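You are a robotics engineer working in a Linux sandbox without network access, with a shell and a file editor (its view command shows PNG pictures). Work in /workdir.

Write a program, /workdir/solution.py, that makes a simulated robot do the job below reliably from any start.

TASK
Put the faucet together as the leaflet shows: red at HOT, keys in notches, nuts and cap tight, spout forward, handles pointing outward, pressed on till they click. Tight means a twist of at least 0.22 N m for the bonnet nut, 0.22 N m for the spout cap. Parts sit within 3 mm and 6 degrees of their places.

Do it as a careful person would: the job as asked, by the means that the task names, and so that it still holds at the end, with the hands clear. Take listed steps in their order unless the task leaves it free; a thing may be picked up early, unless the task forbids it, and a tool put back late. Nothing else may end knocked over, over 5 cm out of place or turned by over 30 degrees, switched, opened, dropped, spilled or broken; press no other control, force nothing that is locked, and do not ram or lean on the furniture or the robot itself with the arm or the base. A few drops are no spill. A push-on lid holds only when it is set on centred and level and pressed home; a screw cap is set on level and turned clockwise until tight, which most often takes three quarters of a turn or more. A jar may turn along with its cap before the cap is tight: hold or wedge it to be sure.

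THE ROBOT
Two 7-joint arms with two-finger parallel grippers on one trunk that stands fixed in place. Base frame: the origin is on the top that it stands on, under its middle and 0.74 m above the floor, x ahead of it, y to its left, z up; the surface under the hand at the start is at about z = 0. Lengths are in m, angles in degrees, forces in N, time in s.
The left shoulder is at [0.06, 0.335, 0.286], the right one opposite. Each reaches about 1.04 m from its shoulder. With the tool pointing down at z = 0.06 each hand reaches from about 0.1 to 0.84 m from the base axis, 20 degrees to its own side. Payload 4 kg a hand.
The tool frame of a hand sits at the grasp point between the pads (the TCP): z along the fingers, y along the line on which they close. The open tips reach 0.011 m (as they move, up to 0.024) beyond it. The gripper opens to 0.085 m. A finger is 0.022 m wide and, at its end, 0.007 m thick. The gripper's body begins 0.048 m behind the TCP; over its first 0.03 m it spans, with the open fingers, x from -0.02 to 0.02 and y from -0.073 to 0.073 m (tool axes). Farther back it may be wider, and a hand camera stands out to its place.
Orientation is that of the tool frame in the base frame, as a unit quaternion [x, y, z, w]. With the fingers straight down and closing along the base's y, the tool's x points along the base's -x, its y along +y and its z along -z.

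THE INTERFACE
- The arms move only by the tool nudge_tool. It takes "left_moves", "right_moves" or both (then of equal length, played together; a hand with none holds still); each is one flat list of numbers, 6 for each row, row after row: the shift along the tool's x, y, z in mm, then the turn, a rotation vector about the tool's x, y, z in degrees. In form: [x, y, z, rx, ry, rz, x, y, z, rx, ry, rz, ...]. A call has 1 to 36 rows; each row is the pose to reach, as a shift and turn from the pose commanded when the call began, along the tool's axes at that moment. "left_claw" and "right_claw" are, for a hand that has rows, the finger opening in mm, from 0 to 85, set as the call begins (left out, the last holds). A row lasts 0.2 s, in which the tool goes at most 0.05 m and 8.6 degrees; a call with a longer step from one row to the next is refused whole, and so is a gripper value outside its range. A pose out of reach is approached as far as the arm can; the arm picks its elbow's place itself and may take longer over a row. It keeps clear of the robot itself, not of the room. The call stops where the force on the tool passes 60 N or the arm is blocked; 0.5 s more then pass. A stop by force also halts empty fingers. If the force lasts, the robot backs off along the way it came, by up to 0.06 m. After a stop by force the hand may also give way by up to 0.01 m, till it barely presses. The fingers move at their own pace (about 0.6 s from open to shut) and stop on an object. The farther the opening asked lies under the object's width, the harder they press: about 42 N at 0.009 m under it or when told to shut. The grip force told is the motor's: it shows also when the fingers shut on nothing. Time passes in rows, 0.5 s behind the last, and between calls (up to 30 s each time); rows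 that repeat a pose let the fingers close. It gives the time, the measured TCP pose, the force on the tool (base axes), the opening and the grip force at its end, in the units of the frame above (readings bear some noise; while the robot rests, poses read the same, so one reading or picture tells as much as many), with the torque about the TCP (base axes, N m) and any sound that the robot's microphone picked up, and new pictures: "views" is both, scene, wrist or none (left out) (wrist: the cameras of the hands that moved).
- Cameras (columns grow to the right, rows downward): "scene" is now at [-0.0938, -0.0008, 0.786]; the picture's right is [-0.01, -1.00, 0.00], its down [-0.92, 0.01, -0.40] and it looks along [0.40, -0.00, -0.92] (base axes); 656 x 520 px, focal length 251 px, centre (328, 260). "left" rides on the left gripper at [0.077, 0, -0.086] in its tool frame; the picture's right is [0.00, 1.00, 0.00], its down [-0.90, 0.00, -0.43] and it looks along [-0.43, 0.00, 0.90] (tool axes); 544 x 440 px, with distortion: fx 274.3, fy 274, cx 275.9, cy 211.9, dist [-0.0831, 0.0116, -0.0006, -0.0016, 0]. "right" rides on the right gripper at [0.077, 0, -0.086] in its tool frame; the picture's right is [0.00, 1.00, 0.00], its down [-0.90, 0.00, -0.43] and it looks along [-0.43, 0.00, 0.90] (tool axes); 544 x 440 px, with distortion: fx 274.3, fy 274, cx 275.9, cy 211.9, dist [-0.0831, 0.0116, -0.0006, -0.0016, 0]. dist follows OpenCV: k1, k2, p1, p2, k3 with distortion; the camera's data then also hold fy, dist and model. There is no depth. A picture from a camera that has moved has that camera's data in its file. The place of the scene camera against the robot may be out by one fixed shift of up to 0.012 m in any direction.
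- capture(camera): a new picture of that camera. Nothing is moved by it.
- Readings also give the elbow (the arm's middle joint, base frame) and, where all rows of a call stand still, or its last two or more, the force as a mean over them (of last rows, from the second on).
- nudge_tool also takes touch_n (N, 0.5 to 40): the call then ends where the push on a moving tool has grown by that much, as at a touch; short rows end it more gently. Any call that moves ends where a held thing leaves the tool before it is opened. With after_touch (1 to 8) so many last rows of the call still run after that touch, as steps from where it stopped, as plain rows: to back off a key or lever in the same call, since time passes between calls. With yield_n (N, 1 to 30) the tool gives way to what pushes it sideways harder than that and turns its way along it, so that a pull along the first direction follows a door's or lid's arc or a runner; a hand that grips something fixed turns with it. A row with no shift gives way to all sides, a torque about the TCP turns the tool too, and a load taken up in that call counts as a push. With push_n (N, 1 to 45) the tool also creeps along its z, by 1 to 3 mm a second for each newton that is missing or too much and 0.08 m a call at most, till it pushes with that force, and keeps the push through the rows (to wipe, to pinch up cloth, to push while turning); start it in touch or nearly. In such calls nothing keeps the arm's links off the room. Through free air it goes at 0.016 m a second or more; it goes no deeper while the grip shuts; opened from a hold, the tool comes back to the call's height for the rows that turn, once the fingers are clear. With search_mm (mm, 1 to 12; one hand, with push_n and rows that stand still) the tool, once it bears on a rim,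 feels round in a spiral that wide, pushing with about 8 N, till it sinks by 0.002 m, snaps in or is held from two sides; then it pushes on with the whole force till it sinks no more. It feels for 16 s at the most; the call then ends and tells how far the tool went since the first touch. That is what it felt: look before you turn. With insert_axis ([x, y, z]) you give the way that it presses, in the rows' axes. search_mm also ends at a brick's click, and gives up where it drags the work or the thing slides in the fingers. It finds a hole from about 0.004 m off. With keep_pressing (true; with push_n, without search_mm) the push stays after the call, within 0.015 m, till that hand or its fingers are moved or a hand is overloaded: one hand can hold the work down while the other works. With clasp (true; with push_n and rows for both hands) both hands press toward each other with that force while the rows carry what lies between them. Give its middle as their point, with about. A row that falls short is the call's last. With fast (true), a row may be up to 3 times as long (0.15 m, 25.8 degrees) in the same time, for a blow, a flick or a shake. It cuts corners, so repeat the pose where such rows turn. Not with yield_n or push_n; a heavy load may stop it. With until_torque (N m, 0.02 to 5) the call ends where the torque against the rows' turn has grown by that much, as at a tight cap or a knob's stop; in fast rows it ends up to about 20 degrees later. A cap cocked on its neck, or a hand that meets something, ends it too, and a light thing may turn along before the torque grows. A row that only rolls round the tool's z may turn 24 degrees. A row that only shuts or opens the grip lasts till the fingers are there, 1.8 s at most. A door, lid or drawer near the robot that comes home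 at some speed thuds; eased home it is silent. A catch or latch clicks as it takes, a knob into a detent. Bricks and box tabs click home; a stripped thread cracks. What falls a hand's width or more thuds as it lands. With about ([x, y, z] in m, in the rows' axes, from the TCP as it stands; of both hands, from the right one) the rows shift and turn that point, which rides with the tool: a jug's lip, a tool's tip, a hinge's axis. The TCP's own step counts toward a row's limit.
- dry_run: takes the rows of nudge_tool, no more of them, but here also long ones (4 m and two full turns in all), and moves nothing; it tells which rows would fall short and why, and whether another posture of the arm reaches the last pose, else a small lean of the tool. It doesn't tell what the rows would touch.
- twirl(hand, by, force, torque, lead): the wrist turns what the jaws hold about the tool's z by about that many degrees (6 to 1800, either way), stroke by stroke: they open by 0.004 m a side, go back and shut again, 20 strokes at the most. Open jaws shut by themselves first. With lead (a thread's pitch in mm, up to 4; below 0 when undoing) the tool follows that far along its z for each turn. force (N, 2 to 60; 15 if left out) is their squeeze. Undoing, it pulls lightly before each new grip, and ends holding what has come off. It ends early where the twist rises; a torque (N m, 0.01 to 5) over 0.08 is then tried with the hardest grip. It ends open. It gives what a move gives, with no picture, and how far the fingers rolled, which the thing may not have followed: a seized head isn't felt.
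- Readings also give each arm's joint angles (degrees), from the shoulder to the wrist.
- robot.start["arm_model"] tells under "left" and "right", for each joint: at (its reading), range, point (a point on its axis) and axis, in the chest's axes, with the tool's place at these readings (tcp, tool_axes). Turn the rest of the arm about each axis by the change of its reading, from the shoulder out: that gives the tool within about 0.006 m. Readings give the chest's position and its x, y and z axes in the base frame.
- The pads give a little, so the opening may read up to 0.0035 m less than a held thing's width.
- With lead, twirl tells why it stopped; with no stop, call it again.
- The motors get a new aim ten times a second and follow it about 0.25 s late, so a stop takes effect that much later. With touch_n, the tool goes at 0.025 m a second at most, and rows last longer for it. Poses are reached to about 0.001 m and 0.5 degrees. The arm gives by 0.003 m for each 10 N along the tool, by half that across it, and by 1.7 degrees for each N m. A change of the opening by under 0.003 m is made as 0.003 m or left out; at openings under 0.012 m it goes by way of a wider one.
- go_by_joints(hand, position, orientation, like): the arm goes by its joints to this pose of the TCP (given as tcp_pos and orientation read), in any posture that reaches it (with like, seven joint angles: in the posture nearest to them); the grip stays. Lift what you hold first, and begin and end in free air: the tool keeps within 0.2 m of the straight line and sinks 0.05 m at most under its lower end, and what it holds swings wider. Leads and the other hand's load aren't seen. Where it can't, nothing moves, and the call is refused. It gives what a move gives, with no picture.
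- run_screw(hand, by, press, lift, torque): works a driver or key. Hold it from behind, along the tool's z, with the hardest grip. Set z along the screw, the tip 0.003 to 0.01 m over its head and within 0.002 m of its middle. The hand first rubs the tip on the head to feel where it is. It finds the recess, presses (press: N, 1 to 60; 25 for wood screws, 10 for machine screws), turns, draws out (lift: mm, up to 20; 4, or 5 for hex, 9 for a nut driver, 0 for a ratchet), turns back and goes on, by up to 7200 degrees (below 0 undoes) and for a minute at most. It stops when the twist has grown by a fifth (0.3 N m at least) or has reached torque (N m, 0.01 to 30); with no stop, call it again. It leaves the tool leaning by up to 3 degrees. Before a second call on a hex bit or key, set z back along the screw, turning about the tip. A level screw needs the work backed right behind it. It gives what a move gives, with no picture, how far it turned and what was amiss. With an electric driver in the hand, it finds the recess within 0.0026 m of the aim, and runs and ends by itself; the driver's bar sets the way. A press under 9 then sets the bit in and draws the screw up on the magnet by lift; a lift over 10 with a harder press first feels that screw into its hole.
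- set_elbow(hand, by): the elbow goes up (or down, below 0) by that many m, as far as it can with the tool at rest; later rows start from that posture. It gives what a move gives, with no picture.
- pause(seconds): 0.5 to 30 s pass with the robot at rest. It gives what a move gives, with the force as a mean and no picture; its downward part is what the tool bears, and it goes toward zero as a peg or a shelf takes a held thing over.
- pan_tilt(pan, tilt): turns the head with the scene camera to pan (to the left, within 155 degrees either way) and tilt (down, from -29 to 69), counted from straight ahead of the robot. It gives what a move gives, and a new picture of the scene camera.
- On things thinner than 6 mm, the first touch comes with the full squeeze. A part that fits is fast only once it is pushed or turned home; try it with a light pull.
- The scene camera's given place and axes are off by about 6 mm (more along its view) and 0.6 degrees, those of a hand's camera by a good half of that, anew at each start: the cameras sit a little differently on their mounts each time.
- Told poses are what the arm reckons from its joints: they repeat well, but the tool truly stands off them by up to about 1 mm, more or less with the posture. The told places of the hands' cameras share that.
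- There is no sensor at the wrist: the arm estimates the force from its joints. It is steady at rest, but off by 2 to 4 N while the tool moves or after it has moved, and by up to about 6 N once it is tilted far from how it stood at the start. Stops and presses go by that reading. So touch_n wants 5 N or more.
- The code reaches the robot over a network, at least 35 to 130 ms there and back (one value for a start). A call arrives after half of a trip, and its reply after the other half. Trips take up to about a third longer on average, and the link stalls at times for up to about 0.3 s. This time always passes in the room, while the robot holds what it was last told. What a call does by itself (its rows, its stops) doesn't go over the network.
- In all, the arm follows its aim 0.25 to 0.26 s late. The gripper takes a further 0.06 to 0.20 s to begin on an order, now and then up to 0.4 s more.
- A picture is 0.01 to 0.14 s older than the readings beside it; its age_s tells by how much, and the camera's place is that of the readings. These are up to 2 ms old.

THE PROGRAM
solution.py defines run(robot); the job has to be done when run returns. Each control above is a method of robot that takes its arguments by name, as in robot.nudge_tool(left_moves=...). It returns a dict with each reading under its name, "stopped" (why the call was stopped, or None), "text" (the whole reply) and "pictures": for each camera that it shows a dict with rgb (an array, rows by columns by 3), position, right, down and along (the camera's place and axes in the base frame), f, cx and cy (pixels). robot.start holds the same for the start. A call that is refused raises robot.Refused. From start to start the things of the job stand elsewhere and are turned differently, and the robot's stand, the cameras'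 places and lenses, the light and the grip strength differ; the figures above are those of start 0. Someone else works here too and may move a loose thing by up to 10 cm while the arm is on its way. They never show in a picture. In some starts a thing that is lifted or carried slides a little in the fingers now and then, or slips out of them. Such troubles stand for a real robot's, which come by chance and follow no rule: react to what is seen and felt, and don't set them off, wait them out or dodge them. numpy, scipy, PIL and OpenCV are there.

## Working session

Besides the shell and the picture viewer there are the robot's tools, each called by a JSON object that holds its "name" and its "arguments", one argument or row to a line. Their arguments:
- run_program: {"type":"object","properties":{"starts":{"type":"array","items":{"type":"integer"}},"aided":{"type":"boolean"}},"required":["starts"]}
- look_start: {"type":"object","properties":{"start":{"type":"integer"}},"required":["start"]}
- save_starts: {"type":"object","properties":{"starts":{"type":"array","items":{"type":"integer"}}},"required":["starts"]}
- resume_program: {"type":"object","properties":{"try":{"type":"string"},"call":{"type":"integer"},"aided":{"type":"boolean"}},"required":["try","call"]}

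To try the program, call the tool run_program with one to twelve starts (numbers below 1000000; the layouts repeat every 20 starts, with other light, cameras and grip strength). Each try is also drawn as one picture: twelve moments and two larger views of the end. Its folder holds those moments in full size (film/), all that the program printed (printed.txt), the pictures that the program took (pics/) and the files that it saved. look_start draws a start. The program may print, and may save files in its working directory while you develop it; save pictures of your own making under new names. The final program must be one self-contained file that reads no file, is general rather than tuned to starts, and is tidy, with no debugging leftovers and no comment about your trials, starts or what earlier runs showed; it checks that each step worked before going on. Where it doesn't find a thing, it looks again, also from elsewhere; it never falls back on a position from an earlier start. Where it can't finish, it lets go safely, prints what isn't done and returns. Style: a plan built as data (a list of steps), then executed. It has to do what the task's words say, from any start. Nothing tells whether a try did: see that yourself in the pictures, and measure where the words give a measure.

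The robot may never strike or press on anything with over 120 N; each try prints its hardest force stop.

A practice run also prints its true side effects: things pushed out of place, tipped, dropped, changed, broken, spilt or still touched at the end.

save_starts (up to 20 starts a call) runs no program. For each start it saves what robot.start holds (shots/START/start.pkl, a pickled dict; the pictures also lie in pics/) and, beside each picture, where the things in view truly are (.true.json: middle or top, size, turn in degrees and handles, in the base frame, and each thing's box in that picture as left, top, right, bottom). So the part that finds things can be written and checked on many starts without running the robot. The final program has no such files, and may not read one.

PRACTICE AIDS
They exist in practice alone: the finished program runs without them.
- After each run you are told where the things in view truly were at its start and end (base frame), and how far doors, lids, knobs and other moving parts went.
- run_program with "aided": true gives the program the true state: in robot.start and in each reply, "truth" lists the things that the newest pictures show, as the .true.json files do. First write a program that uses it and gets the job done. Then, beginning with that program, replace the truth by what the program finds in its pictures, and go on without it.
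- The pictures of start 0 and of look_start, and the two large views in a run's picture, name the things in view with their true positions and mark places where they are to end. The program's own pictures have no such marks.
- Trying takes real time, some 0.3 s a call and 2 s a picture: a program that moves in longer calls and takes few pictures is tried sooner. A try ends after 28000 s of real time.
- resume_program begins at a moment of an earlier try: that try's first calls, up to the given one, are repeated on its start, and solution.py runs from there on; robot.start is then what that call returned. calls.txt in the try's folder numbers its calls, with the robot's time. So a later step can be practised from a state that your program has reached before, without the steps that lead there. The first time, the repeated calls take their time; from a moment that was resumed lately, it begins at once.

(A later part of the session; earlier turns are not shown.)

```bash
cd /workdir; cat src/d_view.py src/e_match.py
```

```text
# ---------------------------------------------------------------- pictures

TONE_MIX = np.float32([[0.3, 0.5, 0.2], [1, 0, -1], [-0.5, 1, -0.5]])
POWER = 1.6
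COLOURS = {  # middle and spread of brightness, warmth and greenness, counted from the table's
    'table': ((-0.1, 0, 0), (0.5, 0.04, 0.016)),
    'wood': ((0.05, 0.58, -0.02), (0.45, 0.12, 0.028)),
    'brown': ((-0.35, 0.62, -0.06), (0.3, 0.14, 0.04)),
    'brass': ((-0.3, 1.15, 0.21), (0.7, 0.35, 0.09)),
    'red': ((-0.6, 1.0, -0.42), (0.6, 0.32, 0.12)),
    'blue': ((-0.6, -0.62, -0.15), (0.6, 0.26, 0.07)),
    'white': ((0.4, 0.14, -0.07), (0.45, 0.1, 0.026)),
    'pale': ((0.15, 0.14, -0.06), (0.55, 0.09, 0.024)),
    'chrome': ((0.35, 0.16, -0.06), (0.5, 0.09, 0.025)),
    'dark': ((-0.75, 0.03, -0.075), (0.3, 0.08, 0.028)),
}


class Camera:
    """What is known about one camera: how it truly sits against its told place, and how it renders the table."""

    def __init__(self):
        self.error = np.eye(4)
        self.table_tone = np.float32([4.7, 0.03, 0.09])


def sample(image, pixels, interpolation=cv2.INTER_LINEAR):
    """The image's values at a table of pixel positions."""
    return cv2.remap(image, pixels.astype(np.float32, copy=False), None, interpolation)


class View:
    """A picture, with the pose of its camera and the parts of the robot that are in it."""

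    def __init__(self, picture, camera, robot_balls=np.empty((0, 4))):
        self.rgb, self.camera = np.ascontiguousarray(picture['rgb'], np.uint8), camera
        axes = Rotation.from_matrix(np.array([picture['right'], picture['down'], picture['along']]).T)
        self.told = frame(picture['position'], axes.as_matrix())
        self.focal = np.array([picture['f'], picture.get('fy', picture['f'])])
        self.middle = np.array([picture['cx'], picture['cy']])
        self.lens = picture.get('dist', np.zeros(5))
        self.colour_weight = 0.4
        self.size = np.array(self.rgb.shape[1::-1])
        self.robot_depth = np.full(self.rgb.shape[:2], 9.0, np.float32)
        depths = carry_back(self.pose, robot_balls[:, :3])[:, 2]
        for i in np.argsort(-depths):
            if depths[i] > robot_balls[i, 3]:
                centre = np.round(self.project(robot_balls[i, :3])).astype(int).tolist()
                cv2.circle(self.robot_depth, centre, int(self.focal[0] * robot_balls[i, 3] / depths[i]), depths[i], -1)

    @property
    def pose(self):
        return self.told @ self.camera.error

    @property
    def eye(self):
        return self.pose[:3, 3]

    def project(self, points):
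        local = carry_back(self.pose, points)
        depth = np.maximum(local[..., 2], MM)
        x, y = local[..., 0] / depth, local[..., 1] / depth
        k1, k2, p1, p2, k3 = self.lens
        rr = np.minimum(x * x + y * y, 2.5)
        swell = 1 + rr * (k1 + rr * (k2 + rr * k3))
        bent = [x * swell + 2 * p1 * x * y + p2 * (rr + 2 * x * x), y * swell + 2 * p2 * x * y + p1 * (rr + 2 * y * y)]
        return np.stack(bent, -1) * self.focal + self.middle

    def shows(self, points):
        """Which points are in the picture and not behind the robot."""
        pixels, depths = self.project(points), carry_back(self.pose, points)[..., 2]
        column, row = np.moveaxis(np.clip(pixels + 0.5, 0, self.size - 1).astype(int), -1, 0)
        within = np.all((pixels > 3) & (pixels < self.size - 4), -1)
        return within & (depths > 0.03) & (depths < self.robot_depth[row, column])

    def beside(self, things):
        """Per pixel: 1 where none of the things is."""
        free = np.ones(self.rgb.shape[:2], np.uint8)
        for thing, shape in ((thing, shape) for thing in things for shape in thing.shapes):
            points = carry(thing.pose, np.vstack([shape.edges, thinned(shape.skin, 300)])[:, :3])
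            local = carry_back(self.pose, points)
            ahead = local[:, 2] > 0.65 * length(local[:, :2])
            if ahead.any() and shape.distance(carry_back(thing.pose, self.eye[None])) > 0:
                cv2.fillConvexPoly(free, cv2.convexHull(np.round(self.project(points[ahead])).astype(np.int32)), 0)
        return cv2.erode(free, np.ones((5, 5)))

    def pixel_size(self, points):
        return length(points - self.eye) / self.focal[0]

    def tones(self):
        """Per pixel: log brightness, warmth (red against blue) and greenness, counted from the table's."""
        tones = np.log(cv2.GaussianBlur(self.rgb.astype(np.float32), (0, 0), 0.8) + 12) @ TONE_MIX.T
        bright, warm, green = tones[::3, ::3].reshape(-1, 3).T
        table = (bright > 4.1) & (np.abs(warm) < 0.2) & (green > 0.05)
        if table.mean() > 0.02:
            self.camera.table_tone = np.median([bright[table], warm[table], green[table]], 1)
        return tones - self.camera.table_tone

    @cached_property
    def colour_maps(self):
        """For each of COLOURS, per pixel, from 0 to 255: how well it matches. Chrome may mirror almost any."""
        tones, maps = self.tones(), {}
        for colour, (middle, spread) in COLOURS.items():
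            near = 1 / (1 + (length((tones - np.float32(middle)) / np.float32(spread)) / 2) ** 4)
            if colour == 'chrome':
                near = (0.65 + 0.35 * near) * (1 - maps['wood'])
            maps[colour] = near * (1 - maps.get('table', 0))
        return {colour: (255 * near).astype(np.uint8) for colour, near in maps.items()}

    def likeness(self, colour, pixels):
        """How well the picture matches a colour at a table of pixel positions, from 0 to 1."""
        return sample(self.colour_maps[colour], pixels) / np.float32(255)

    @lru_cache(maxsize=5)
    def lines(self):
        """Per pixel: the direction of an edge there, as a vector at twice its angle; sharp, blurred and more so."""
        dx, dy = self.slopes()
        xx, yy, xy = (cv2.GaussianBlur(np.einsum('ijk,ijk->ij', a, b), (0, 0), 0.6)
                      for a, b in ((dx, dx), (dy, dy), (dx, dy)))
        floor = 0.018 ** 2 + 2 * np.median((xx + yy)[::3, ::3])
        field = np.stack([xx - yy, 2 * xy], -1) / (xx + yy + floor)[..., None]
        return [field] + [cv2.GaussianBlur(field, (0, 0), blur) for blur in (1.5, 3.5)]

    @lru_cache(maxsize=5)
    def slopes(self):
        """The picture's gradients to the right and downward, as shares of the brightness round about."""
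        light = cv2.GaussianBlur(cv2.LUT(self.rgb, np.arange(256, dtype=np.float32) ** POWER), (0, 0), 0.6)
        level = cv2.GaussianBlur(light @ np.float32([1, 1, 1]) / 3, (0, 0), 6)[..., None] + 15 ** POWER
        mixed = light @ (TONE_MIX.T * np.float32([1, 0.8, 1.5]))
        return [cv2.Scharr(mixed, -1, *way) / (32 * POWER * level) for way in ((1, 0), (0, 1))]

    def normals(self, edges):
        """The unit normals of model edges in the picture."""
        way = unit(self.project(edges[:, :3] + 0.1 * MM * edges[:, 3:]) - self.project(edges[:, :3]))
        return np.c_[way[:, 1], -way[:, 0]]

    def edge_offsets(self, points, normals, reach):
        """How many pixels along its normal each point is from the likeliest edge, and how clear that edge is."""
        steps = np.arange(-reach - 0.5, reach + 0.6, 0.5)
        pixels = self.project(points)[:, None] + normals[:, None] * steps[:, None]
        dx, dy = (sample(slope, pixels, cv2.INTER_CUBIC) for slope in self.slopes())
        nx, ny = normals.T[:, :, None, None]
        across, along = length(dx * nx + dy * ny), length(dx * ny - dy * nx)
        before, here, after = across[:, :-2], across[:, 1:-1], across[:, 2:]
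        clear = np.maximum(here - 1.5 * along[:, 1:-1], 0) * ((here >= before) & (here > after))
        best = np.argmax(np.sqrt(clear) * np.exp(-0.7 * (steps[1:-1] / reach) ** 2), 1)
        before, here, after, clear = (a[np.arange(len(points)), best] for a in (before, here, after, clear))
        offsets = steps[best + 1] + 0.25 * (before - after) / np.minimum(before - 2 * here + after, -1e-6)
        return np.clip(offsets, -reach - 1, reach + 1), clear ** 2 / (clear ** 2 + 0.03 ** 2)


# ---------------------------------------------------------------- matching models to pictures

def slack(shifts=(0, 0, 0), turns=(0, 0, 0), axes=np.eye(3)):
    """The ways in which a pose may be off, one in each column: by mm along and by degrees about the axes."""
    ways = block_diag(axes * np.multiply(shifts, MM), axes * np.radians(turns))
    return ways[:, ways.any(0)]


def showing(thing, pose, view, screens=(), count=200):
    """The edges, spots and spot colours of a thing that neither the robot nor one of the screens hides in a view."""
    edges, spots, colours = thing.seen_from(view.eye, pose, count)
    points = np.vstack([edges[:, :3], spots])
    shows = view.shows(points)
    for screen in screens:
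        shows[shows] = ~screen.hides(carry_back(screen.pose, points[shows]), carry_back(screen.pose, view.eye))
    on_edge, on_spot = shows[:len(edges)], shows[len(edges):]
    return edges[on_edge], spots[on_spot], colours[on_spot]


def edge_equations(edges, view, reach):
    """For each edge point: its distance to the picture's edge, how that changes as it moves, and its weight."""
    points, normals = edges[:, :3], view.normals(edges)
    offsets, clear = view.edge_offsets(points, normals, reach)
    moved = view.project(points[:, None] + 0.1 * MM * np.eye(3)) - view.project(points)[:, None]
    gradients = np.einsum('ijk,ik->ij', moved, normals) / (0.1 * MM)
    covered = len(np.unique(np.round(view.project(points) / 4), axis=0))
    return offsets, gradients, clear * covered / len(points)


def robust_solution(table, spread, pull, scale):
    """The change within spread of pull that best solves rows of (offset, weight, gradient), discounting outliers."""
    offsets, weights, rows = table[:, 0], table[:, 1], table[:, 2:] @ spread
    prior, amounts = np.linalg.lstsq(spread, pull, rcond=None)[0], np.zeros(spread.shape[1])
    for width in np.geomspace(3 * scale, scale, 5):
        trusted = rows.T * weights / (1 + ((offsets - rows @ amounts) / width) ** 2) ** 2
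        amounts = np.linalg.solve(trusted @ rows + np.eye(len(amounts)), trusted @ offsets + prior)
    return spread @ amounts


def fit(thing, pose, views, spread, screens=(), reaches=(4, 3, 2, 1.5), expected=None, pivot=None):
    """The pose near the given one at which the thing's edges lie on those in the views."""
    expected, pivot = pose if expected is None else expected, thing.middle if pivot is None else pivot
    for reach in reaches:
        equations = [np.empty((0, 8))]
        for view in views:
            edges = showing(thing, pose, view, screens, 300)[0]
            if len(edges):
                offsets, gradients, weights = edge_equations(edges, view, reach)
                levers = edges[:, :3] - carry(pose, pivot)
                equations.append(np.c_[offsets, weights, gradients, np.cross(levers, gradients)])
        change = robust_solution(np.vstack(equations), spread, difference(expected, pose, pivot), reach / 2)
        pose = displaced(pose, change, pivot)
    return pose


def calibrate(thing, views, spread):
    """Finds the pose of a fixed thing together with the mounting error of the camera that took the views."""
    camera, expected = views[0].camera, thing.pose
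    spread = block_diag(spread, slack((3, 3, 5), (0.45, 0.45, 0.45)))
    for reach in (8, 6, 4, 3, 2, 1.5, 1.5):
        equations = [np.empty((0, 14))]
        for view in views:
            edges = showing(thing, thing.pose, view, count=600)[0]
            if len(edges):
                offsets, gradients, weights = edge_equations(edges, view, reach)
                axes, points = view.pose[:3, :3], edges[:, :3]
                equations.append(np.c_[offsets, weights, gradients, np.cross(points - thing.pose[:3, 3], gradients),
                                       -gradients @ axes, -np.cross(points - view.eye, gradients) @ axes])
        pull = np.r_[difference(expected, thing.pose), difference(np.eye(4), camera.error)]
        change = robust_solution(np.vstack(equations), spread, pull, reach / 2)
        thing.pose = displaced(thing.pose, change[:6])
        camera.error = camera.error @ displaced(np.eye(4), change[6:])


def agreement(thing, pose, views, screens=(), changes=np.zeros((1, 6)), blur=0):
    """How well the views agree with the thing at each change of a pose (0 to 1), and how many pixels say so.
    In blurred views, edges or colours may each give a lead; in sharp ones, both have to agree."""
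    centre, turns = carry(pose, thing.middle), Rotation.from_rotvec(changes[:, 3:]).as_matrix()
    total, amount = np.zeros(len(changes)), 0
    for view in views:
        edges, spots, colours = showing(thing, pose, view, screens, 110)
        if len(edges) < 6:
            continue
        points = np.vstack([edges[:, :3], spots])
        pixels = view.project((points - centre) @ turns.transpose(0, 2, 1) + centre + changes[:, None, :3])
        nx, ny = view.normals(edges).T
        along = sample(view.lines()[blur], pixels[:, :len(edges)]) * np.c_[nx * nx - ny * ny, 2 * nx * ny]
        score = along.sum(2).mean(1)
        if len(spots):
            weight, hues = view.colour_weight, np.mean([
                view.likeness(colour, pixels[:, len(edges):][:, colours == colour]).mean(1)
                for colour in set(colours)], 0)
            either, both = (1 - weight) * score + weight * hues, np.maximum(score, 0) ** (1 - weight) * hues ** weight
            score = either if blur else both
        covered = len(np.unique(np.round(view.project(edges[:, :3]) / 2), axis=0))
        total, amount = total + covered * score, amount + covered
    return total / max(amount, 1), amount


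def polish(thing, pose, views, spread, screens=(), blurs=(2, 1, 1, 0)):
    """Climbs from a rough pose to a nearby one that agrees better with the views."""
    random = np.random.default_rng(0)
    for blur in blurs:
        changes = random.normal(size=(300, spread.shape[1])) @ spread.T
        changes[0] = 0
        scores = agreement(thing, pose, views, screens, changes, blur)[0]
        pose, spread = displaced(pose, changes[np.argmax(scores)], thing.middle), 0.5 * spread
    return pose


def confidence(thing, pose, views, screens=()):
    """The agreement, discounted where little of the thing shows."""
    score, amount = agreement(thing, pose, views, screens)
    return score[0] * amount / (amount + 0.5 * thing.reach / MM)


def find_key(thing, pose, views):
    """The pose, turned about the thing's axis so that its white key is where the views show it, or None."""
    spins, top = np.arange(0, 360, 3), thing.key.middle + (0.7 * MM, 0, thing.key.shapes[0].half[2])
    local, evidence = np.array([carry(turn(Z, spin), top) for spin in spins]), 0
    for view in views:
        points = carry(pose, np.array([local, local * (1.4, 1.4, 1)]))
        pale, beyond = np.log(sample(view.rgb.min(2) + np.float32(12), view.project(points)))
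        contrast = np.clip(pale - np.max([np.roll(pale, 7), np.roll(pale, -7), beyond], 0), -0.1, 0.5)
        evidence = evidence + contrast * view.shows(points[0]) * ~thing.hides(local, carry_back(pose, view.eye))
    evidence = evidence + np.roll(evidence, 1) + np.roll(evidence, -1)
    if evidence.max() < 0.4:
        return None
    core = Thing('core', thing.shapes)
    core.pose, about_axis = pose, slack(turns=(0, 0, 4), axes=pose[:3, :3])
    return fit(thing.key, pose @ turn(Z, spins[np.argmax(evidence)]), views, about_axis, [core], (2, 1.5), pivot=0 * Z)


def best_views(point, views, count=3):
    return sorted((view for view in views if view.shows(point)), key=lambda view: view.pixel_size(point))[:count]


class Map:
    """Views merged into maps, seen from above, of how well each colour shows at each height over the ground."""

    def __init__(self, things, views, masks, area, pitch, ground):
        axes = [np.arange(low, high, pitch) for low, high in zip(*area)]
        self.views, self.masks, self.pitch, self.shape = views, masks, pitch, (len(axes[0]), len(axes[1]))
        self.cells = grid(*axes, [0])
        self.cells[:, 2] = ground(self.cells)
        self.colours, self.layers = {shape.colour for thing in things for shape in thing.shapes}, {}

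    def layer(self, level):
        """The map of each colour at one height."""
        if level not in self.layers:
            points, totals, trusts = self.cells + level * 2 * self.pitch * Z, dict.fromkeys(self.colours, 0), 0.1
            for view, mask in zip(self.views, self.masks):
                pixels = view.project(points).reshape(*self.shape, 2).astype(np.float32)
                sharpness = (view.shows(points) * (4 * MM / view.pixel_size(points)) ** 2).reshape(self.shape)
                trust = sample(mask, pixels) * sharpness.astype(np.float32)
                trusts += trust
                for colour in totals:
                    totals[colour] += trust * view.likeness(colour, pixels)
            self.layers[level] = {colour: np.pad(total / trusts, 60) for colour, total in totals.items()}
        return self.layers[level]

    def mean_over(self, points, colour):
        """For each cell: the colour's mean likeness at the points, counted from that cell."""
        places = np.round(points / self.pitch * (1, 1, 0.5) + (60, 60, 0)).astype(int)
        rows, columns = self.shape
        return sum(self.layer(k)[colour][i:i + rows, j:j + columns] for i, j, k in places) / len(places)

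    def likely_poses(self, thing, rests, yaws=(0, 360)):
        """Yields poses at which the maps show the thing's colours, the best first."""
        found, given = [], []
        for rest in rests:
            rest = frame(-carry(rest, thing.middle) * (1, 1, 0)) @ rest
            points, normals = carry(rest, thing.skin[:, :3]), thing.skin[:, 3:] @ rest[:3, :3].T
            telling = normals[:, 2] > np.where(thing.colours == 'chrome', 0.85, -0.3)
            groups = {colour: thinned((points - MM * normals)[telling & (thing.colours == colour)], 23)
                      for colour in set(thing.colours[telling])}
            main = max(groups, key=lambda colour: np.sum(thing.colours == colour))
            around = points + normals * (1, 1, 0) * (self.pitch + 6 * MM)
            apart_enough = thing.distance(carry_back(rest, around)) > self.pitch + 4 * MM
            halo = thinned(around[(thing.colours == main) & apart_enough], 32)
            symmetric = thing.round and abs(rest[2, 2]) > 0.99
            for yaw in [0] if symmetric else np.arange(*yaws, np.degrees(2.5 * self.pitch / thing.reach)):
                spin = turn(Z, yaw)
                shares = {colour: self.mean_over(carry(spin, spots), colour) for colour, spots in groups.items()}
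                shares[main] -= 0.7 * self.mean_over(carry(spin, halo), main)
                scores = np.prod([np.maximum(share, 0) + 0.04 for share in shares.values()], 0) ** (1 / len(shares))
                peaks = np.flatnonzero((scores == cv2.dilate(scores, np.ones((9, 9)))) & (scores > 0.1))
                found += [(scores.flat[peak], frame(self.cells[peak]) @ spin @ rest) for peak in peaks]
        for _, pose in sorted(found, key=lambda each: -each[0]):
            near = [other for other in given if length(carry(pose - other, thing.middle)) < 4 * self.pitch]
            if len(near) < 3 and all(apart(pose, other)[1] > 50 for other in near):
                given.append(pose)
                yield pose
```

```bash
cd /workdir; cat src/f_arm.py src/g_rig.py
```

```text
# ---------------------------------------------------------------- arms and hands

CAMERA_MOUNT = shift(0.077, 0, -0.086) @ turn(Y, -25.4) @ turn(Z, 90)
UPPER_ARM, FOREARM, WRIST_TO_TCP = 0.4208, 0.3143, 0.3095
JOINT_RANGES = np.array([(-168, 168), (-120, 120), (-168, 168), (18, 143), (-110, 110), (12, 113), (-169, 169)])
WIDE_OPEN = 0.085


def hand_balls(opening):
    """The hand as rows of (x, y, z, radius) in the tool frame."""
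    inner, tips, share = opening / 2 / MM, tip_reach(opening) / MM, opening / WIDE_OPEN
    finger = [(x, inner + 3.5, tips - back, 3.6) for x in (-7.5, -2.5, 2.5, 7.5) for back in (3.5, 9, 14)]
    finger += [(x, inner + 6, tips - back, 6.3) for x in (-7, 0, 7) for back in (20, 28, 36)]
    finger += [(x, inner + 8, tips - 47, 9) for x in (-10, 0, 10)] + [(x, inner + 22, tips - 51, 10) for x in (-5, 5)]
    knuckle = np.array([0, 55 + 7 * share, -64 - 24 * share, 13])
    finger += [knuckle, (knuckle + (0, inner + 22, tips - 51, 13)) / 2]
    middle = [(0, y, -68, 20) for y in (-30, -10, 10, 30)] + [(0, 0, z, 42) for z in (-105, -135)]
    return np.vstack([finger, np.array(finger) * (1, -1, 1, 1), middle]) * MM


WRIST_BALLS = np.array([(83, 0, -100, 30), (52, 0, -128, 26), (52, -20, -168, 32), (52, 20, -168, 32),
                        (0, 0, -180, 50), (0, 0, -225, 52), (0, 0, -270, 56), (0, 0, -310, 60)]) * MM


class Arm:
    """One arm's kinematics and its last readings. Joint angles are mirrored so that both arms count alike."""

    def __init__(self, name, side):
        self.name, self.shoulder = name, np.array([0.06, side * 0.335, 0.286])
        self.signs = np.array([-side, 1, side, 1, side, 1, side])
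        self.camera = Camera()
        self.tool = self.aim = self.joints = self.opening = self.force = None
        self.load = self.grip = self.first_grip = None
        self.trail = []

    def read(self, reply):
        rotation = Rotation.from_quat(reply[f'{self.name}_orientation']).as_matrix()
        self.tool = frame(reply[f'{self.name}_tcp_pos'], rotation)
        self.joints = np.array(reply[f'{self.name}_joint angles']) * self.signs
        self.opening = reply[f'{self.name}_width']
        self.force = np.array(reply[f'{self.name}_force'])

    def posture(self, tool, twist=0.0, checked=True):
        """Joint angles that reach a tool pose with the given third joint, or None."""
        way = carry(tool, -WRIST_TO_TCP * Z) - self.shoulder
        cosine = (way @ way - UPPER_ARM ** 2 - FOREARM ** 2) / (2 * UPPER_ARM * FOREARM)
        elbow, third = np.arccos(np.clip(cosine, -1, 1)), np.radians(twist)
        ahead, aside = FOREARM * np.sin(elbow) * np.array([np.cos(third), np.sin(third)])
        out = np.sqrt(max(way[:2] @ way[:2] - aside ** 2, 0))
        first = np.arctan2(way[1], way[0]) - np.arctan2(aside, out)
        second = np.arctan2(out, way[2]) - np.arctan2(ahead, UPPER_ARM + FOREARM * np.cos(elbow))
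        upper = np.degrees([first, second, third, elbow])
        rest = (turn(Z, upper[0]) @ turn(Y, upper[1]) @ turn(Z, twist) @ turn(Y, upper[3])).T @ tool
        wrist = np.degrees([np.arctan2(rest[1, 2], rest[0, 2]), np.arccos(np.clip(rest[2, 2], -1, 1)),
                            np.arctan2(-rest[2, 1], rest[2, 0])])
        joints = np.r_[upper, wrist]
        reached = out > 0.1 and np.all((joints >= JOINT_RANGES[:, 0]) & (joints <= JOINT_RANGES[:, 1]))
        return joints if reached or not checked else None

    def skeleton(self, joints):
        """Elbows, wrists and tool poses for rows of joint angles."""
        upper = Rotation.from_euler('ZYZ', joints[:, :3], degrees=True)
        fore = upper * Rotation.from_euler('Y', joints[:, 3:4], degrees=True)
        hand = fore * Rotation.from_euler('ZYZ', joints[:, 4:] + (0, 0, 180), degrees=True)
        elbows = self.shoulder + upper.apply(UPPER_ARM * Z)
        wrists = elbows + fore.apply(FOREARM * Z)
        tools = np.tile(np.eye(4), (len(joints), 1, 1))
        tools[:, :3, :3], tools[:, :3, 3] = hand.as_matrix(), wrists + hand.apply(WRIST_TO_TCP * Z)
        return elbows, wrists, tools

    def link_balls(self, joints):
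        """Upper arm and forearm as balls, for rows of joint angles."""
        elbows, wrists, _ = self.skeleton(joints)
        centres = [self.shoulder + share * (elbows - self.shoulder) for share in np.linspace(0.45, 1, 5)]
        centres += [elbows + share * (wrists - elbows) for share in (0.2, 0.4, 0.6, 0.8)]
        return np.concatenate([np.stack(centres, 1), np.full((len(joints), len(centres), 1), 0.062)], -1)

    def balls(self, wrist=True):
        """The arm as it stands now."""
        local = np.vstack([hand_balls(self.opening), WRIST_BALLS[0 if wrist else len(WRIST_BALLS):]])
        links = self.link_balls(self.joints[None])[0]
        root = np.linspace(np.r_[self.shoulder, 0.075], links[0], 4)[:-1]
        return np.vstack([placed(self.tool[None], local)[0], links, root])


def placed(poses, balls):
    """The balls at each of the poses."""
    centres = balls[:, :3] @ poses[:, :3, :3].transpose(0, 2, 1) + poses[:, None, :3, 3]
    return np.concatenate([centres, np.broadcast_to(balls[:, 3:], (*centres.shape[:2], 1))], -1)


def load_balls(thing, grip):
    """A thing that is held at the pose grip, as balls in the tool frame."""
    points = carry(grip, thinned(thing.skin[:, :3], 90))
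    return np.c_[points, np.full(len(points), MM)]


class Room:
    """The table, the walls (rows of outward normal and distance) and the things, as obstacles."""

    def __init__(self, things):
        self.things, self.walls = things, []

    def gaps(self, balls, ignore=(), table=True):
        """The free space round each of the balls, up to 5 cm."""
        centres, radii = balls.reshape(-1, 4)[:, :3], balls.reshape(-1, 4)[:, 3]
        gaps = np.minimum(centres[:, 2] - radii if table else 1, np.full(len(radii), 0.05))
        for wall in self.walls:
            gaps = np.minimum(gaps, wall[3] - centres @ wall[:3] - radii)
        for thing in self.things:
            if thing.pose is not None and thing not in ignore:
                near = np.flatnonzero(length(centres - thing.centre) - radii < thing.reach + 0.05)
                if len(near):
                    gap = thing.distance(carry_back(thing.pose, centres[near])) - radii[near] - thing.berth
                    gaps[near] = np.minimum(gaps[near], gap)
        return gaps.reshape(balls.shape[:-1])


# ---------------------------------------------------------------- moving and looking

TWISTS = (0, 25, -25, 50, -50)
TRAVEL_GAP = 0.018
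PARKED = np.array([0, -12, 0, 45, 0, 110, 0])
TUCKED = np.array([0, -5, 0, 95, 0, 90, 0])


def effort(one, other):
    """Roughly the seconds that a move between two postures takes."""
    return np.abs((one - other) * (1, 1, 1, 1, 1, 1, 0.6)).max() / 40


class Rig:
    """The robot in its room: moves the arms clear of obstacles and takes pictures."""

    def __init__(self, robot, room):
        self.robot, self.room = robot, room
        self.arms = [Arm('left', 1), Arm('right', -1)]
        self.head = Camera()
        self.parked, self.sounds = set(), ''
        self.note(robot.start)

    def note(self, reply):
        self.sounds += reply.get('heard') or ''
        for arm in self.arms:
            arm.read(reply)
            if arm.aim is None or reply['stopped'] or np.any(np.greater(apart(arm.aim, arm.tool), (2.5 * MM, 1.5))):
                arm.aim = arm.tool
        return reply

    def other(self, arm):
        return self.arms[arm is self.arms[0]]

    def view(self, picture, arm=None):
        balls = np.vstack([each.balls(wrist=each is not arm) for each in self.arms])
        return View(picture, arm.camera if arm else self.head, balls)

    def snap(self, arm=None):
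        name = arm.name if arm else 'scene'
        return self.view(self.robot.capture(camera=name)['pictures'][name], arm)

    def turn_head(self, pan):
        reply = self.note(self.robot.pan_tilt(pan=float(pan), tilt=62))
        return self.view(reply['pictures']['scene'])

    def clearance(self, arm, joints, opening=None, ignore=(), both=True, loaded=True, ground=True):
        """The least free space round the arm and its load, for each row of joint angles."""
        local = [hand_balls(arm.opening if opening is None else opening), WRIST_BALLS]
        if loaded and arm.load:
            local, ignore = local + [load_balls(arm.load, arm.grip)], (*ignore, arm.load)
        balls = np.concatenate([placed(arm.skeleton(joints)[2], np.vstack(local)), arm.link_balls(joints)], 1)
        gaps = self.room.gaps(balls, ignore)
        if not ground:
            gaps[balls[..., 2] - balls[..., 3] < gaps + 10 * MM] = 0.05
        if both:
            others = self.other(arm).balls()
            for other in others[others[:, 3] > 0.009]:
                gaps = np.minimum(gaps, length(balls[..., :3] - other[:3]) - balls[..., 3] - min(other[3], 0.058))
        return gaps.min(1)

    def route(self, arm, goal):
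        """Postures that lead from the present one to the goal with room to spare, or None."""
        def detours(joints):
            tool = arm.skeleton(joints[None])[2][0]
            raised = [arm.posture(shift(z=rise) @ tool, joints[2]) for rise in (0.06, 0.15)]
            tucked = TUCKED + np.r_[joints[0] + joints[2], np.zeros(5), np.clip(joints[6], -165, 165)]
            return [[]] + [[via] for via in raised if via is not None] + [[tucked]]

        def free(one, other):
            key = (*one, *other)
            if key not in checked:
                path = np.linspace(one, other, 3 + int(np.abs(other - one).max() / 2.5))
                checked[key] = self.clearance(arm, path).min() >= needed
            return checked[key]

        start = arm.posture(arm.tool, arm.joints[2], checked=False)
        start += np.round((arm.joints - start) / 360) * 360
        ends = self.clearance(arm, np.array([start, goal]))
        needed, checked = min(TRAVEL_GAP, ends[0] - 2 * MM, max(ends[1] - 2 * MM, 3 * MM)), {}
        ways_out = detours(start) + [arm.trail[:-1 - back:-1] for back in range(1, len(arm.trail) + 1)]
        routes = [[start, *first, *second, goal] for first in ways_out for second in detours(goal)]
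        for route in sorted(routes, key=lambda r: sum(effort(a, b) + 0.5 for a, b in zip(r, r[1:]))):
            if all(free(a, b) for a, b in zip(route, route[1:])):
                return route
        return None

    def travel(self, arm, goal):
        """Takes the arm to a posture, after parking the other one."""
        self.park(self.other(arm))
        self.follow_route(arm, goal)

    def follow_route(self, arm, goal):
        route = self.route(arm, goal)
        if route is None:
            raise Setback(f'no free way for the {arm.name} arm')
        self.parked.discard(arm)
        arm.trail = (arm.trail + route[:-1])[-6:]
        for one, other in zip(route, route[1:]):
            self.swing(arm, one, other)

    def swing(self, arm, one, other):
        """Takes the arm from one posture to the other, in halves where the way is long or is refused."""
        span, tool = np.abs(other - one)[:6].max(), arm.skeleton(other[None])[2][0]
        if span < 65:
            try:
                reply = self.robot.go_by_joints(
                    hand=arm.name, position=tool[:3, 3].tolist(), like=(other * arm.signs).tolist(),
                    orientation=Rotation.from_matrix(tool[:3, :3]).as_quat().tolist())
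            except self.robot.Refused as refusal:
                if span < 10:
                    raise Setback(f'the {arm.name} arm cannot go there: {refusal}') from None
            else:
                arm.aim = tool
                if self.note(reply)['stopped']:
                    raise Setback(f'the {arm.name} arm was stopped: {reply["stopped"]}')
                return
        self.swing(arm, one, (one + other) / 2)
        self.swing(arm, (one + other) / 2, other)

    def park(self, arm):
        """Raises the arm out of the other's way and out of the head camera's view."""
        if arm in self.parked:
            return
        goals = np.array([PARKED + (heading, 0, 0, 0, 0, 0, roll) for heading in (0, 20, -20, 40, -40, 60, -60)
                          for roll in (np.clip(arm.joints[6], -165, 165), 0)])
        gaps = np.minimum(self.clearance(arm, goals), TRAVEL_GAP)
        for index in np.argsort(-gaps, kind='stable'):
            if gaps[index] > 0 and self.route(arm, goals[index]):
                self.follow_route(arm, goals[index])
                self.parked.add(arm)
                return
        raise Setback(f'no place to park the {arm.name} arm')

    def nudge(self, arm, poses, opening=None, **options):
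        """Takes the tool through the poses, one row each."""
        changes = invert(arm.aim) @ np.array(poses)
        rows = np.c_[changes[:, :3, 3] / MM, Rotation.from_matrix(changes[:, :3, :3]).as_rotvec(degrees=True)]
        options[f'{arm.name}_moves'] = rows.ravel().tolist()
        if opening is not None:
            options[f'{arm.name}_claw'] = float(opening / MM)
        reply = self.robot.nudge_tool(**options)
        arm.aim = poses[-1]
        return self.note(reply)

    def slide(self, arm, goal, stride=0.03, **options):
        """Takes the tool straight to a pose."""
        distance, angle = apart(goal, arm.aim)
        rows, change = min(36, 1 + int(max(distance / stride, angle / 7))), difference(goal, arm.aim)
        return self.nudge(arm, [displaced(arm.aim, change * (k + 1) / rows) for k in range(rows)], **options)

    def set_fingers(self, arm, opening):
        self.nudge(arm, [arm.aim], opening)

    def viewpoints(self, arm, target, distance):
        """Postures with free space round them in which the hand's camera sees the target, and their sight lines."""
        found = []
        for yaw, pitch in itertools.product(range(0, 360, 20), (0, 20, -15)):
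            tool = turn(Z, yaw) @ DOWN @ turn(Y, pitch)
            sight = (tool @ CAMERA_MOUNT)[:3, :3] @ unit(np.array([0, -0.15, 1]))
            tool[:3, 3] = target - distance * sight - (tool @ CAMERA_MOUNT)[:3, 3]
            joints = arm.posture(tool)
            if joints is not None:
                found.append((joints, sight))
        if not found:
            return []
        gaps = self.clearance(arm, np.array([joints for joints, _ in found]), WIDE_OPEN, both=False)
        lines = np.array([target - np.linspace(0.4, 0.7, 8)[:, None] * distance * sight for _, sight in found])
        in_sight = self.room.gaps(np.concatenate([lines, np.zeros((len(found), 8, 1))], -1)).min(1) > 0.005
        return [each for each, free in zip(found, (gaps > TRAVEL_GAP) & in_sight) if free]

    def look_round(self, arm, target, distances, variety=35, facing=Z):
        """Views of the target, one from each distance, the first against facing, all about variety degrees apart."""
        def merit(option):
            if not views:
                return np.degrees(np.arccos(np.clip(option[1] @ facing, -1, 1))) / 6 - effort(arm.joints, option[0])
            angles = [np.degrees(np.arccos(np.clip(option[1] @ unit(target - view.eye), -1, 1))) for view in views]
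            return min(angles + [variety]) / 6 - effort(arm.joints, option[0])

        views = []
        self.park(self.other(arm))
        for distance in distances:
            options = self.viewpoints(arm, target, distance) or self.viewpoints(arm, target, distance + 0.06)
            for joints, _ in sorted(options, key=merit, reverse=True)[:4]:
                try:
                    self.travel(arm, joints)
                except Setback:
                    continue
                if arm.opening < WIDE_OPEN - 5 * MM:
                    self.set_fingers(arm, WIDE_OPEN)
                views.append(self.snap(arm))
                break
        return views
```

```bash
cd /workdir; cat src/h_bench.py
```

```text
# ---------------------------------------------------------------- finding things

WORK_AREA = ((-0.1, -0.6), (0.8, 0.75))
SURE = 0.48  # the confidence that counts as found
SEEN = 0.35  # the confidence that confirms a thing where it is expected
CLOSE_ENOUGH = 1.7 * MM  # the pixel size at which a part can be told from the others


class Bench:
    """The things on the table, and the looking that keeps their poses up to date."""

    def __init__(self, robot, parts):
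        self.parts, self.body, self.board, self.leaflet, self.easel = parts, body(), board(), leaflet(), easel()
        self.room = Room([robot_stand(), self.body, self.board, self.leaflet, *parts, self.easel])
        self.room.things[0].pose = np.eye(4)
        self.rig = Rig(robot, self.room)
        self.views = [self.rig.view(robot.start['pictures']['scene'])]
        self.table, self.body_poses, self.mistakes, self.dismissed = None, {}, [], []

    def placed(self, *but):
        return [thing for thing in self.room.things if thing.pose is not None and thing not in but]

    def screens(self, thing):
        """The things that may hide it."""
        return self.placed(thing, self.board)

    def missing(self):
        return [part for part in self.parts if part.pose is None and all(arm.load is not part for arm in self.rig.arms)]

    def ground(self, points):
        """The height of what a loose part would lie on at each of the points."""
        heights = np.zeros(len(points))
        for thing, index in ((self.board, 0), (self.body, 0), (self.body, 1)):
            if thing.pose is not None:
                block = thing.shapes[index]
                heights[block.covers(carry_back(thing.pose, points))] = (block.centre + block.half)[2]
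        return heights

    def on_table(self, points, margin=0.0):
        return self.table.shapes[0].covers(carry_back(self.table.pose, points), margin)

    def survey(self):
        """Finds the faucet and the room round it, and calibrates the cameras on the faucet."""
        for pan in (0, 35, -35, 70, -70):
            if self.find_large(self.body, 0.5):
                break
            self.views = [self.rig.turn_head(pan)]
        else:
            raise Setback('the faucet body is nowhere in sight')
        self.find_furniture(self.views[-1])
        for arm in sorted(self.rig.arms, key=lambda arm: -arm.tool[2, 3]):
            self.rig.park(arm)
        self.look_from_head()
        self.find_furniture(self.views[-1])
        head_view, rough = self.views[-1], slack((12, 12, 1), (0.1, 0.1, 1.5))
        for arm in self.rig.arms[::-1]:
            views = self.rig.look_round(arm, carry(self.body.pose, 0.07 * Z), (0.28, 0.24, 0.28, 0.24), 60)
            if len(views) < 3:
                raise Setback(f'the {arm.name} hand cannot look at the faucet body')
            self.body.pose = polish(self.body, self.body.pose, views, slack((10, 10, 0), (0, 0, 1)), blurs=(2, 2, 1))
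            calibrate(self.body, views, rough)
            if confidence(self.body, self.body.pose, views) < 0.45:
                raise Setback('the faucet body is not where it seemed to be')
            self.body_poses[arm] = self.body.pose
            self.views += views
            calibrate(self.body, [head_view], slack((0.5, 0.5, 0.5)))
            self.find_furniture(head_view)
        centre = (self.body if self.board.pose is None else self.board).centre
        self.views += self.look(centre, (0.36, 0.36), 40)
        for thing in (self.board, self.leaflet):
            if thing.pose is not None:
                pose = polish(thing, thing.pose, self.views[1:], slack((8, 8, 0), (0, 0, 1)), [self.body])
                thing.pose = fit(thing, pose, self.views, slack((6, 6, 0), (0, 0, 2)), [self.body], (6, 4, 2))
        if self.leaflet.pose is not None:
            self.easel.pose = self.leaflet.pose @ invert(self.leaflet.rests[0])
        self.find_parts(centre)

    def look_from_head(self):
        middle = carry(self.body.pose, np.array([-0.1, 0.22, 0]))
        self.views = [self.rig.turn_head(np.degrees(np.arctan2(middle[1], middle[0] + 0.09)))]

    def find_large(self, thing, least, views=None, yaws=(0, 360)):
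        """Looks for the body, the board or the leaflet; it keeps its pose if there is no better one."""
        views = views or self.views
        masks = [view.beside(self.placed(thing, *self.parts)) for view in views]
        chart = Map([thing], views, masks, ((-0.2, -0.9), (1, 0.9)), 10 * MM, lambda points: 0)
        poses = [] if thing.pose is None else [thing.pose]
        for pose in itertools.islice(chart.likely_poses(thing, thing.rests, yaws), 5):
            for spread in (slack((15, 15, 0), (0, 0, 4)), slack((25, 25, 0))):
                pose = fit(thing, polish(thing, pose, views, spread), views, slack((10, 10, 0), (0, 0, 3)))
                poses.append(pose)
        scores = [agreement(thing, pose, views)[0][0] for pose in poses]
        if max(scores, default=0) > least:
            thing.pose = poses[np.argmax(scores)]
        return thing.pose is not None

    def find_furniture(self, view):
        """The leaflet and the board, which face the user as the faucet does, and the table with its walls."""
        for thing in (self.leaflet, self.board):
            self.find_large(thing, 0.3, [view], yaw_of(self.body.pose) + np.array([-35, 35]))
        cells = grid(*[np.arange(-200, 200) * 6 * MM] * 2, [0])
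        points = carry(self.body.pose, cells)
        shown = view.shows(points)
        likeness = view.likeness('table', view.project(points).reshape(400, 400, 2)) * shown.reshape(400, 400)
        table = cv2.erode(likeness, np.ones((7, 7))).ravel() > 0.6
        if not table.any():
            raise Setback('the table is not in sight')
        low, high = np.percentile(cells[table], (0.1, 99.9), axis=0) + [[-0.025], [0.025]]
        self.table = Thing('table', [Block('table', *np.c_[low, high][:2] / MM, (-1, 0))])
        self.table.pose = self.body.pose
        walls = [(self.body.pose[:3, :3] @ normal, edge) for normal, edge in ((X, high[0]), (Y, high[1]), (-Y, -low[1]))
                 if np.sum(shown & (cells @ normal > edge + 0.03)) > 1500]
        self.room.walls = [np.r_[normal, edge + normal @ self.body.pose[:3, 3]] for normal, edge in walls]

    def look(self, target, distances, variety=35, facing=Z):
        """Views of the target, by the hand that is best placed for it."""
        def awkwardness(arm):
            return abs(length((target - arm.shoulder)[:2]) - 0.45) + 0.12 * (arm in self.rig.parked)

        for arm in sorted(self.rig.arms, key=awkwardness):
            views = self.rig.look_round(arm, target, distances, variety, facing)
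            if views:
                return views
        return []

    def find_parts(self, centre):
        """Looks until all parts are found: at doubtful spots, then wherever no close view has been, from a centre out."""
        cells = grid(*[np.arange(low, high, 0.04) for low, high in zip(*WORK_AREA)], [0.02])
        cells = cells[self.on_table(cells, 0.01) & (self.room.gaps(np.c_[cells + 0.03 * Z, np.zeros(len(cells))]) > 0)]
        cells, visited = cells[np.argsort(length(cells - centre))], []
        for _ in range(14):
            doubtful = self.identify()
            if not self.missing():
                break
            targets = [*doubtful, *cells[~self.seen_closely(cells)]]
            targets = [spot for spot in targets if all(length(spot - other) > 0.05 for other in visited)]
            for target in targets[:8]:
                visited.append(target)
                views = self.look(target, (0.29,))
                self.views += views
                if views:
                    break
            else:
                break
        del self.views[1:], self.dismissed[:]

    def seen_closely(self, points):
        seen = np.zeros(len(points), bool)
        for view in self.views:
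            shows = view.shows(points) & (view.pixel_size(points) < CLOSE_ENOUGH)
            for thing in self.placed(self.board):
                shows[shows] = ~thing.hides(carry_back(thing.pose, points[shows] + 0.02 * Z),
                                            carry_back(thing.pose, view.eye))
            seen |= shows
        return seen

    def is_vacant(self, thing, pose):
        """Whether the thing could be at the pose, on the table and not in another thing."""
        points = carry(pose, np.vstack([thinned(thing.skin[:, :3], 60), thing.middle]))
        gaps = [other.distance(carry_back(other.pose, points)) - other.berth for other in self.placed(thing, self.board)]
        return np.mean(np.min(gaps, 0) < MM) < 0.12 and self.on_table(points).all()

    def identify(self, any_rest=False):
        """Places the missing parts that the views show clearly, the clearest first; returns the doubtful spots."""
        missing, guesses, doubtful, least = self.missing(), {}, [], None
        if not missing:
            return []
        masks = [view.beside(self.placed(self.board)) * (1 - view.beside([self.table])) for view in self.views]
        fine, coarse = (Map(missing, self.views, masks, WORK_AREA, pitch * MM, self.ground) for pitch in (3.5, 6))
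        for part in missing:
            if part.name not in guesses:
                guesses[part.name] = self.guess(part, fine if part.reach < 0.08 else coarse, any_rest)
        ranked = sorted(((*guess, part) for part in missing for guess in guesses[part.name]), key=lambda g: -g[0])
        for score, pose, part in ranked:
            if part.pose is None and score > 0.22 and self.is_vacant(part, pose):
                centre = carry(pose, part.middle)
                if score > (least or (SURE if any_rest else 0.6)) and self.seen_closely(centre[None])[0]:
                    part.pose, least = pose, least or max(SURE, score - 0.2)
                else:
                    doubtful.append(centre)
        return self.identify(True) if least or not any_rest else doubtful

    def guess(self, part, chart, any_rest):
        """Poses that the part may have, each with the confidence in it."""
        def is_open(pose):
            tried = [apart(pose, other) for name, other in self.dismissed if name == part.name]
            return all(distance > 0.01 or angle > 20 for distance, angle in tried) and self.is_vacant(part, pose)

        guesses, screens = [], self.screens(part)
        for rests in [part.rests[:1], part.rests[1:]][:1 + any_rest]:
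            for rough in itertools.islice(filter(is_open, chart.likely_poses(part, rests)), 5):
                centre = carry(rough, part.middle)
                views = best_views(centre, self.views)
                spin = 0 if part.round and abs(rough[2, 2]) > 0.99 else 10
                pose = polish(part, rough, views, slack((6, 6, 0), (0, 0, spin)), screens)
                guesses.append((confidence(part, pose, views, screens), pose))
                if guesses[-1][0] < 0.25 and self.seen_closely(centre[None])[0]:
                    self.dismissed.append((part.name, rough))
        for score, pose in sorted(guesses, key=lambda guess: -guess[0])[:2 * any_rest]:
            if 0.25 < score < 0.6:
                guesses.append(self.measure(part, pose, best_views(carry(pose, part.middle), self.views)))
        return [(score * self.credence(part, pose), pose) for score, pose in guesses]

    def credence(self, part, pose):
        """Less than 1 for an unusual pose, and for one at which a close look has not shown the part."""
        doubts = sum(name == part.name and length(carry(pose, part.middle) - spot) < 0.01 for name, spot in self.mistakes)
        return (1 if pose[2, 2] > 0.99 else 0.92) * 0.88 ** doubts

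    def at_rest(self, part, pose):
        """The nearest pose in which the part lies on the ground in one of its usual ways."""
        spins = [turn(Z, spin) for spin in (range(0, 360, 5) if part.round else [0])]
        rest = max((rest @ spin for rest in part.rests for spin in spins), key=lambda rest: rest[2, :3] @ pose[2, :3])
        level = turn(Z, yaw_of(pose @ invert(rest))) @ rest
        level[:2, 3] += carry(pose - level, part.middle)[:2]
        lowest = carry(level, part.skin[:, :3])
        return shift(z=np.median(self.ground(lowest[lowest[:, 2] < MM]))) @ level

    def measure(self, part, pose, views):
        """The part's exact pose near a rough one, at rest unless it clearly leans, and the confidence in it."""
        screens, lean = self.screens(part), 0.3 / part.reach
        level = pose if part.fitted else self.at_rest(part, pose)
        level = polish(part, level, views, slack((4, 4, 0), (0, 0, 5)), screens, (1, 1, 0))
        level = fit(part, level, views, slack((3, 3, 0.7), (0, 0, 4)), screens, (3, 2, 1.5),
                    level if part.fitted else self.at_rest(part, level))
        results = [(confidence(part, level, views, screens), level)]
        for free in (level, pose):
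            for scale in (1, 0.5):
                free = polish(part, free, views, scale * slack((3, 3, 3), (lean, lean, 4)), screens, (1, 1, 0))
            free = fit(part, free, views, slack((3, 3, 3), (8, 8, 4)), screens, (3, 2, 1.5, 1.5))
            askew = length(free[2, :3] - level[2, :3] if not part.round else free[:3, 2] - level[:3, 2]) * part.reach
            if max(askew, abs(carry(free - level, part.middle)[2])) > 2 * MM:
                results.append((confidence(part, free, views, screens) - 0.03, free))
        return max(results, key=lambda result: result[0])

    def search_again(self, near):
        """Takes a new look round, beginning near a point, and finds the loose parts that are not where they were."""
        self.look_from_head()
        near = near * (1, 1, 0) + 0.02 * Z
        self.views += self.look(near, (0.33, 0.33), 40)
        for part in self.parts:
            if part.pose is not None and not part.fitted:
                views, screens = best_views(part.centre, self.views, 2), self.screens(part)
                score, amount = agreement(part, polish(part, part.pose, views, slack((2, 2, 0)), screens), views, screens)
                if amount > 25 and score[0] < 0.25:
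                    part.pose = None
        self.find_parts(near)

    def inspect(self, part):
        """Measures the part's pose from close by; tells whether its key, if it has one, was seen."""
        distance, views = max(0.19, 0.13 + 1.4 * part.reach), []
        for variety in (35, 70):
            views += self.look(part.centre, (distance, distance), variety, part.pose[:3, 2])
            score, pose = self.measure(part, part.pose, views)
            keyed = pose if part.key is None else find_key(part, pose, views)
            if score > SURE and keyed is not None:
                break
        others = [other for other in self.parts if other.name != part.name and not other.fitted]
        rival = max((confidence(other, pose, views, self.screens(part)) for other in others), default=0)
        if score < (SEEN if part.fitted else max(SURE, rival)):
            self.mistakes.append((part.name, part.centre))
            part.pose, part.fitted = None, False
            raise Setback(f'the {part.name} is not where it was')
        part.pose = pose if keyed is None else keyed
        return keyed is not None

    def confirm(self, part, view):
        """Checks that the part is still there, and corrects its pose for the hand that took the view."""
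        screens = self.screens(part)
        pose = fit(part, part.pose, [view], slack((1.5, 1.5, 0.3), (0, 0, 1)), screens, (3, 2, 1.5))
        score, amount = agreement(part, pose, [view], screens)
        if amount > 25 and score[0] < SEEN:
            raise Setback(f'the {part.name} has moved')
        part.pose = pose

    def locate_socket(self, socket, arm, view):
        """The body's pose as one arm finds it by a socket in its view."""
        screens = [thing for thing in self.parts if thing.pose is not None]
        pose = fit(socket, self.body_poses[arm], [view], slack((1, 1, 0.2)), screens, (3, 2, 1.5))
        score, amount = agreement(self.body, pose, [view], screens)
        if amount > 100 and score[0] < SEEN:
            raise Setback('the faucet body has moved')
        return pose

    def check_grip(self, arm, view):
        """Measures how the load sits between the fingers, where it may have slid. The hand's shadow dulls colours."""
        part, axes, screens, views = arm.load, arm.tool[:3, :3], self.screens(arm.load), [view]
        view.colour_weight, reaches = 0.1, (3, 2, 1.5)
        taken, pads = arm.tool @ arm.first_grip, carry_back(arm.first_grip, 0.015 * Z)
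        poses = [fit(part, taken, views, slack((1, 0.5, 0.4), (0.3, 0.7, 0.3), axes), screens, reaches, pivot=pads)]
        for pose in (taken, arm.tool @ arm.grip):
            for scale in (1, 0.5):
                pose = polish(part, pose, views, scale * slack((4, 0, 3), (0, 7, 0), axes), screens)
            poses.append(fit(part, pose, views, slack((2, 0.5, 2), (0.3, 4, 0.3), axes), screens, reaches, pivot=pads))
        slides = length(np.array([carry(pose - poses[0], pads) for pose in poses]))
        scores = [confidence(part, pose, views, screens) for pose in poses] - 5 * slides + (0.05, 0, 0)
        pose = poses[np.argmax(scores)]
        keyed = part.key and find_key(part, pose, views)
        arm.grip = invert(arm.tool) @ (pose if keyed is None or apart(keyed, pose)[1] > 10 else keyed)
```

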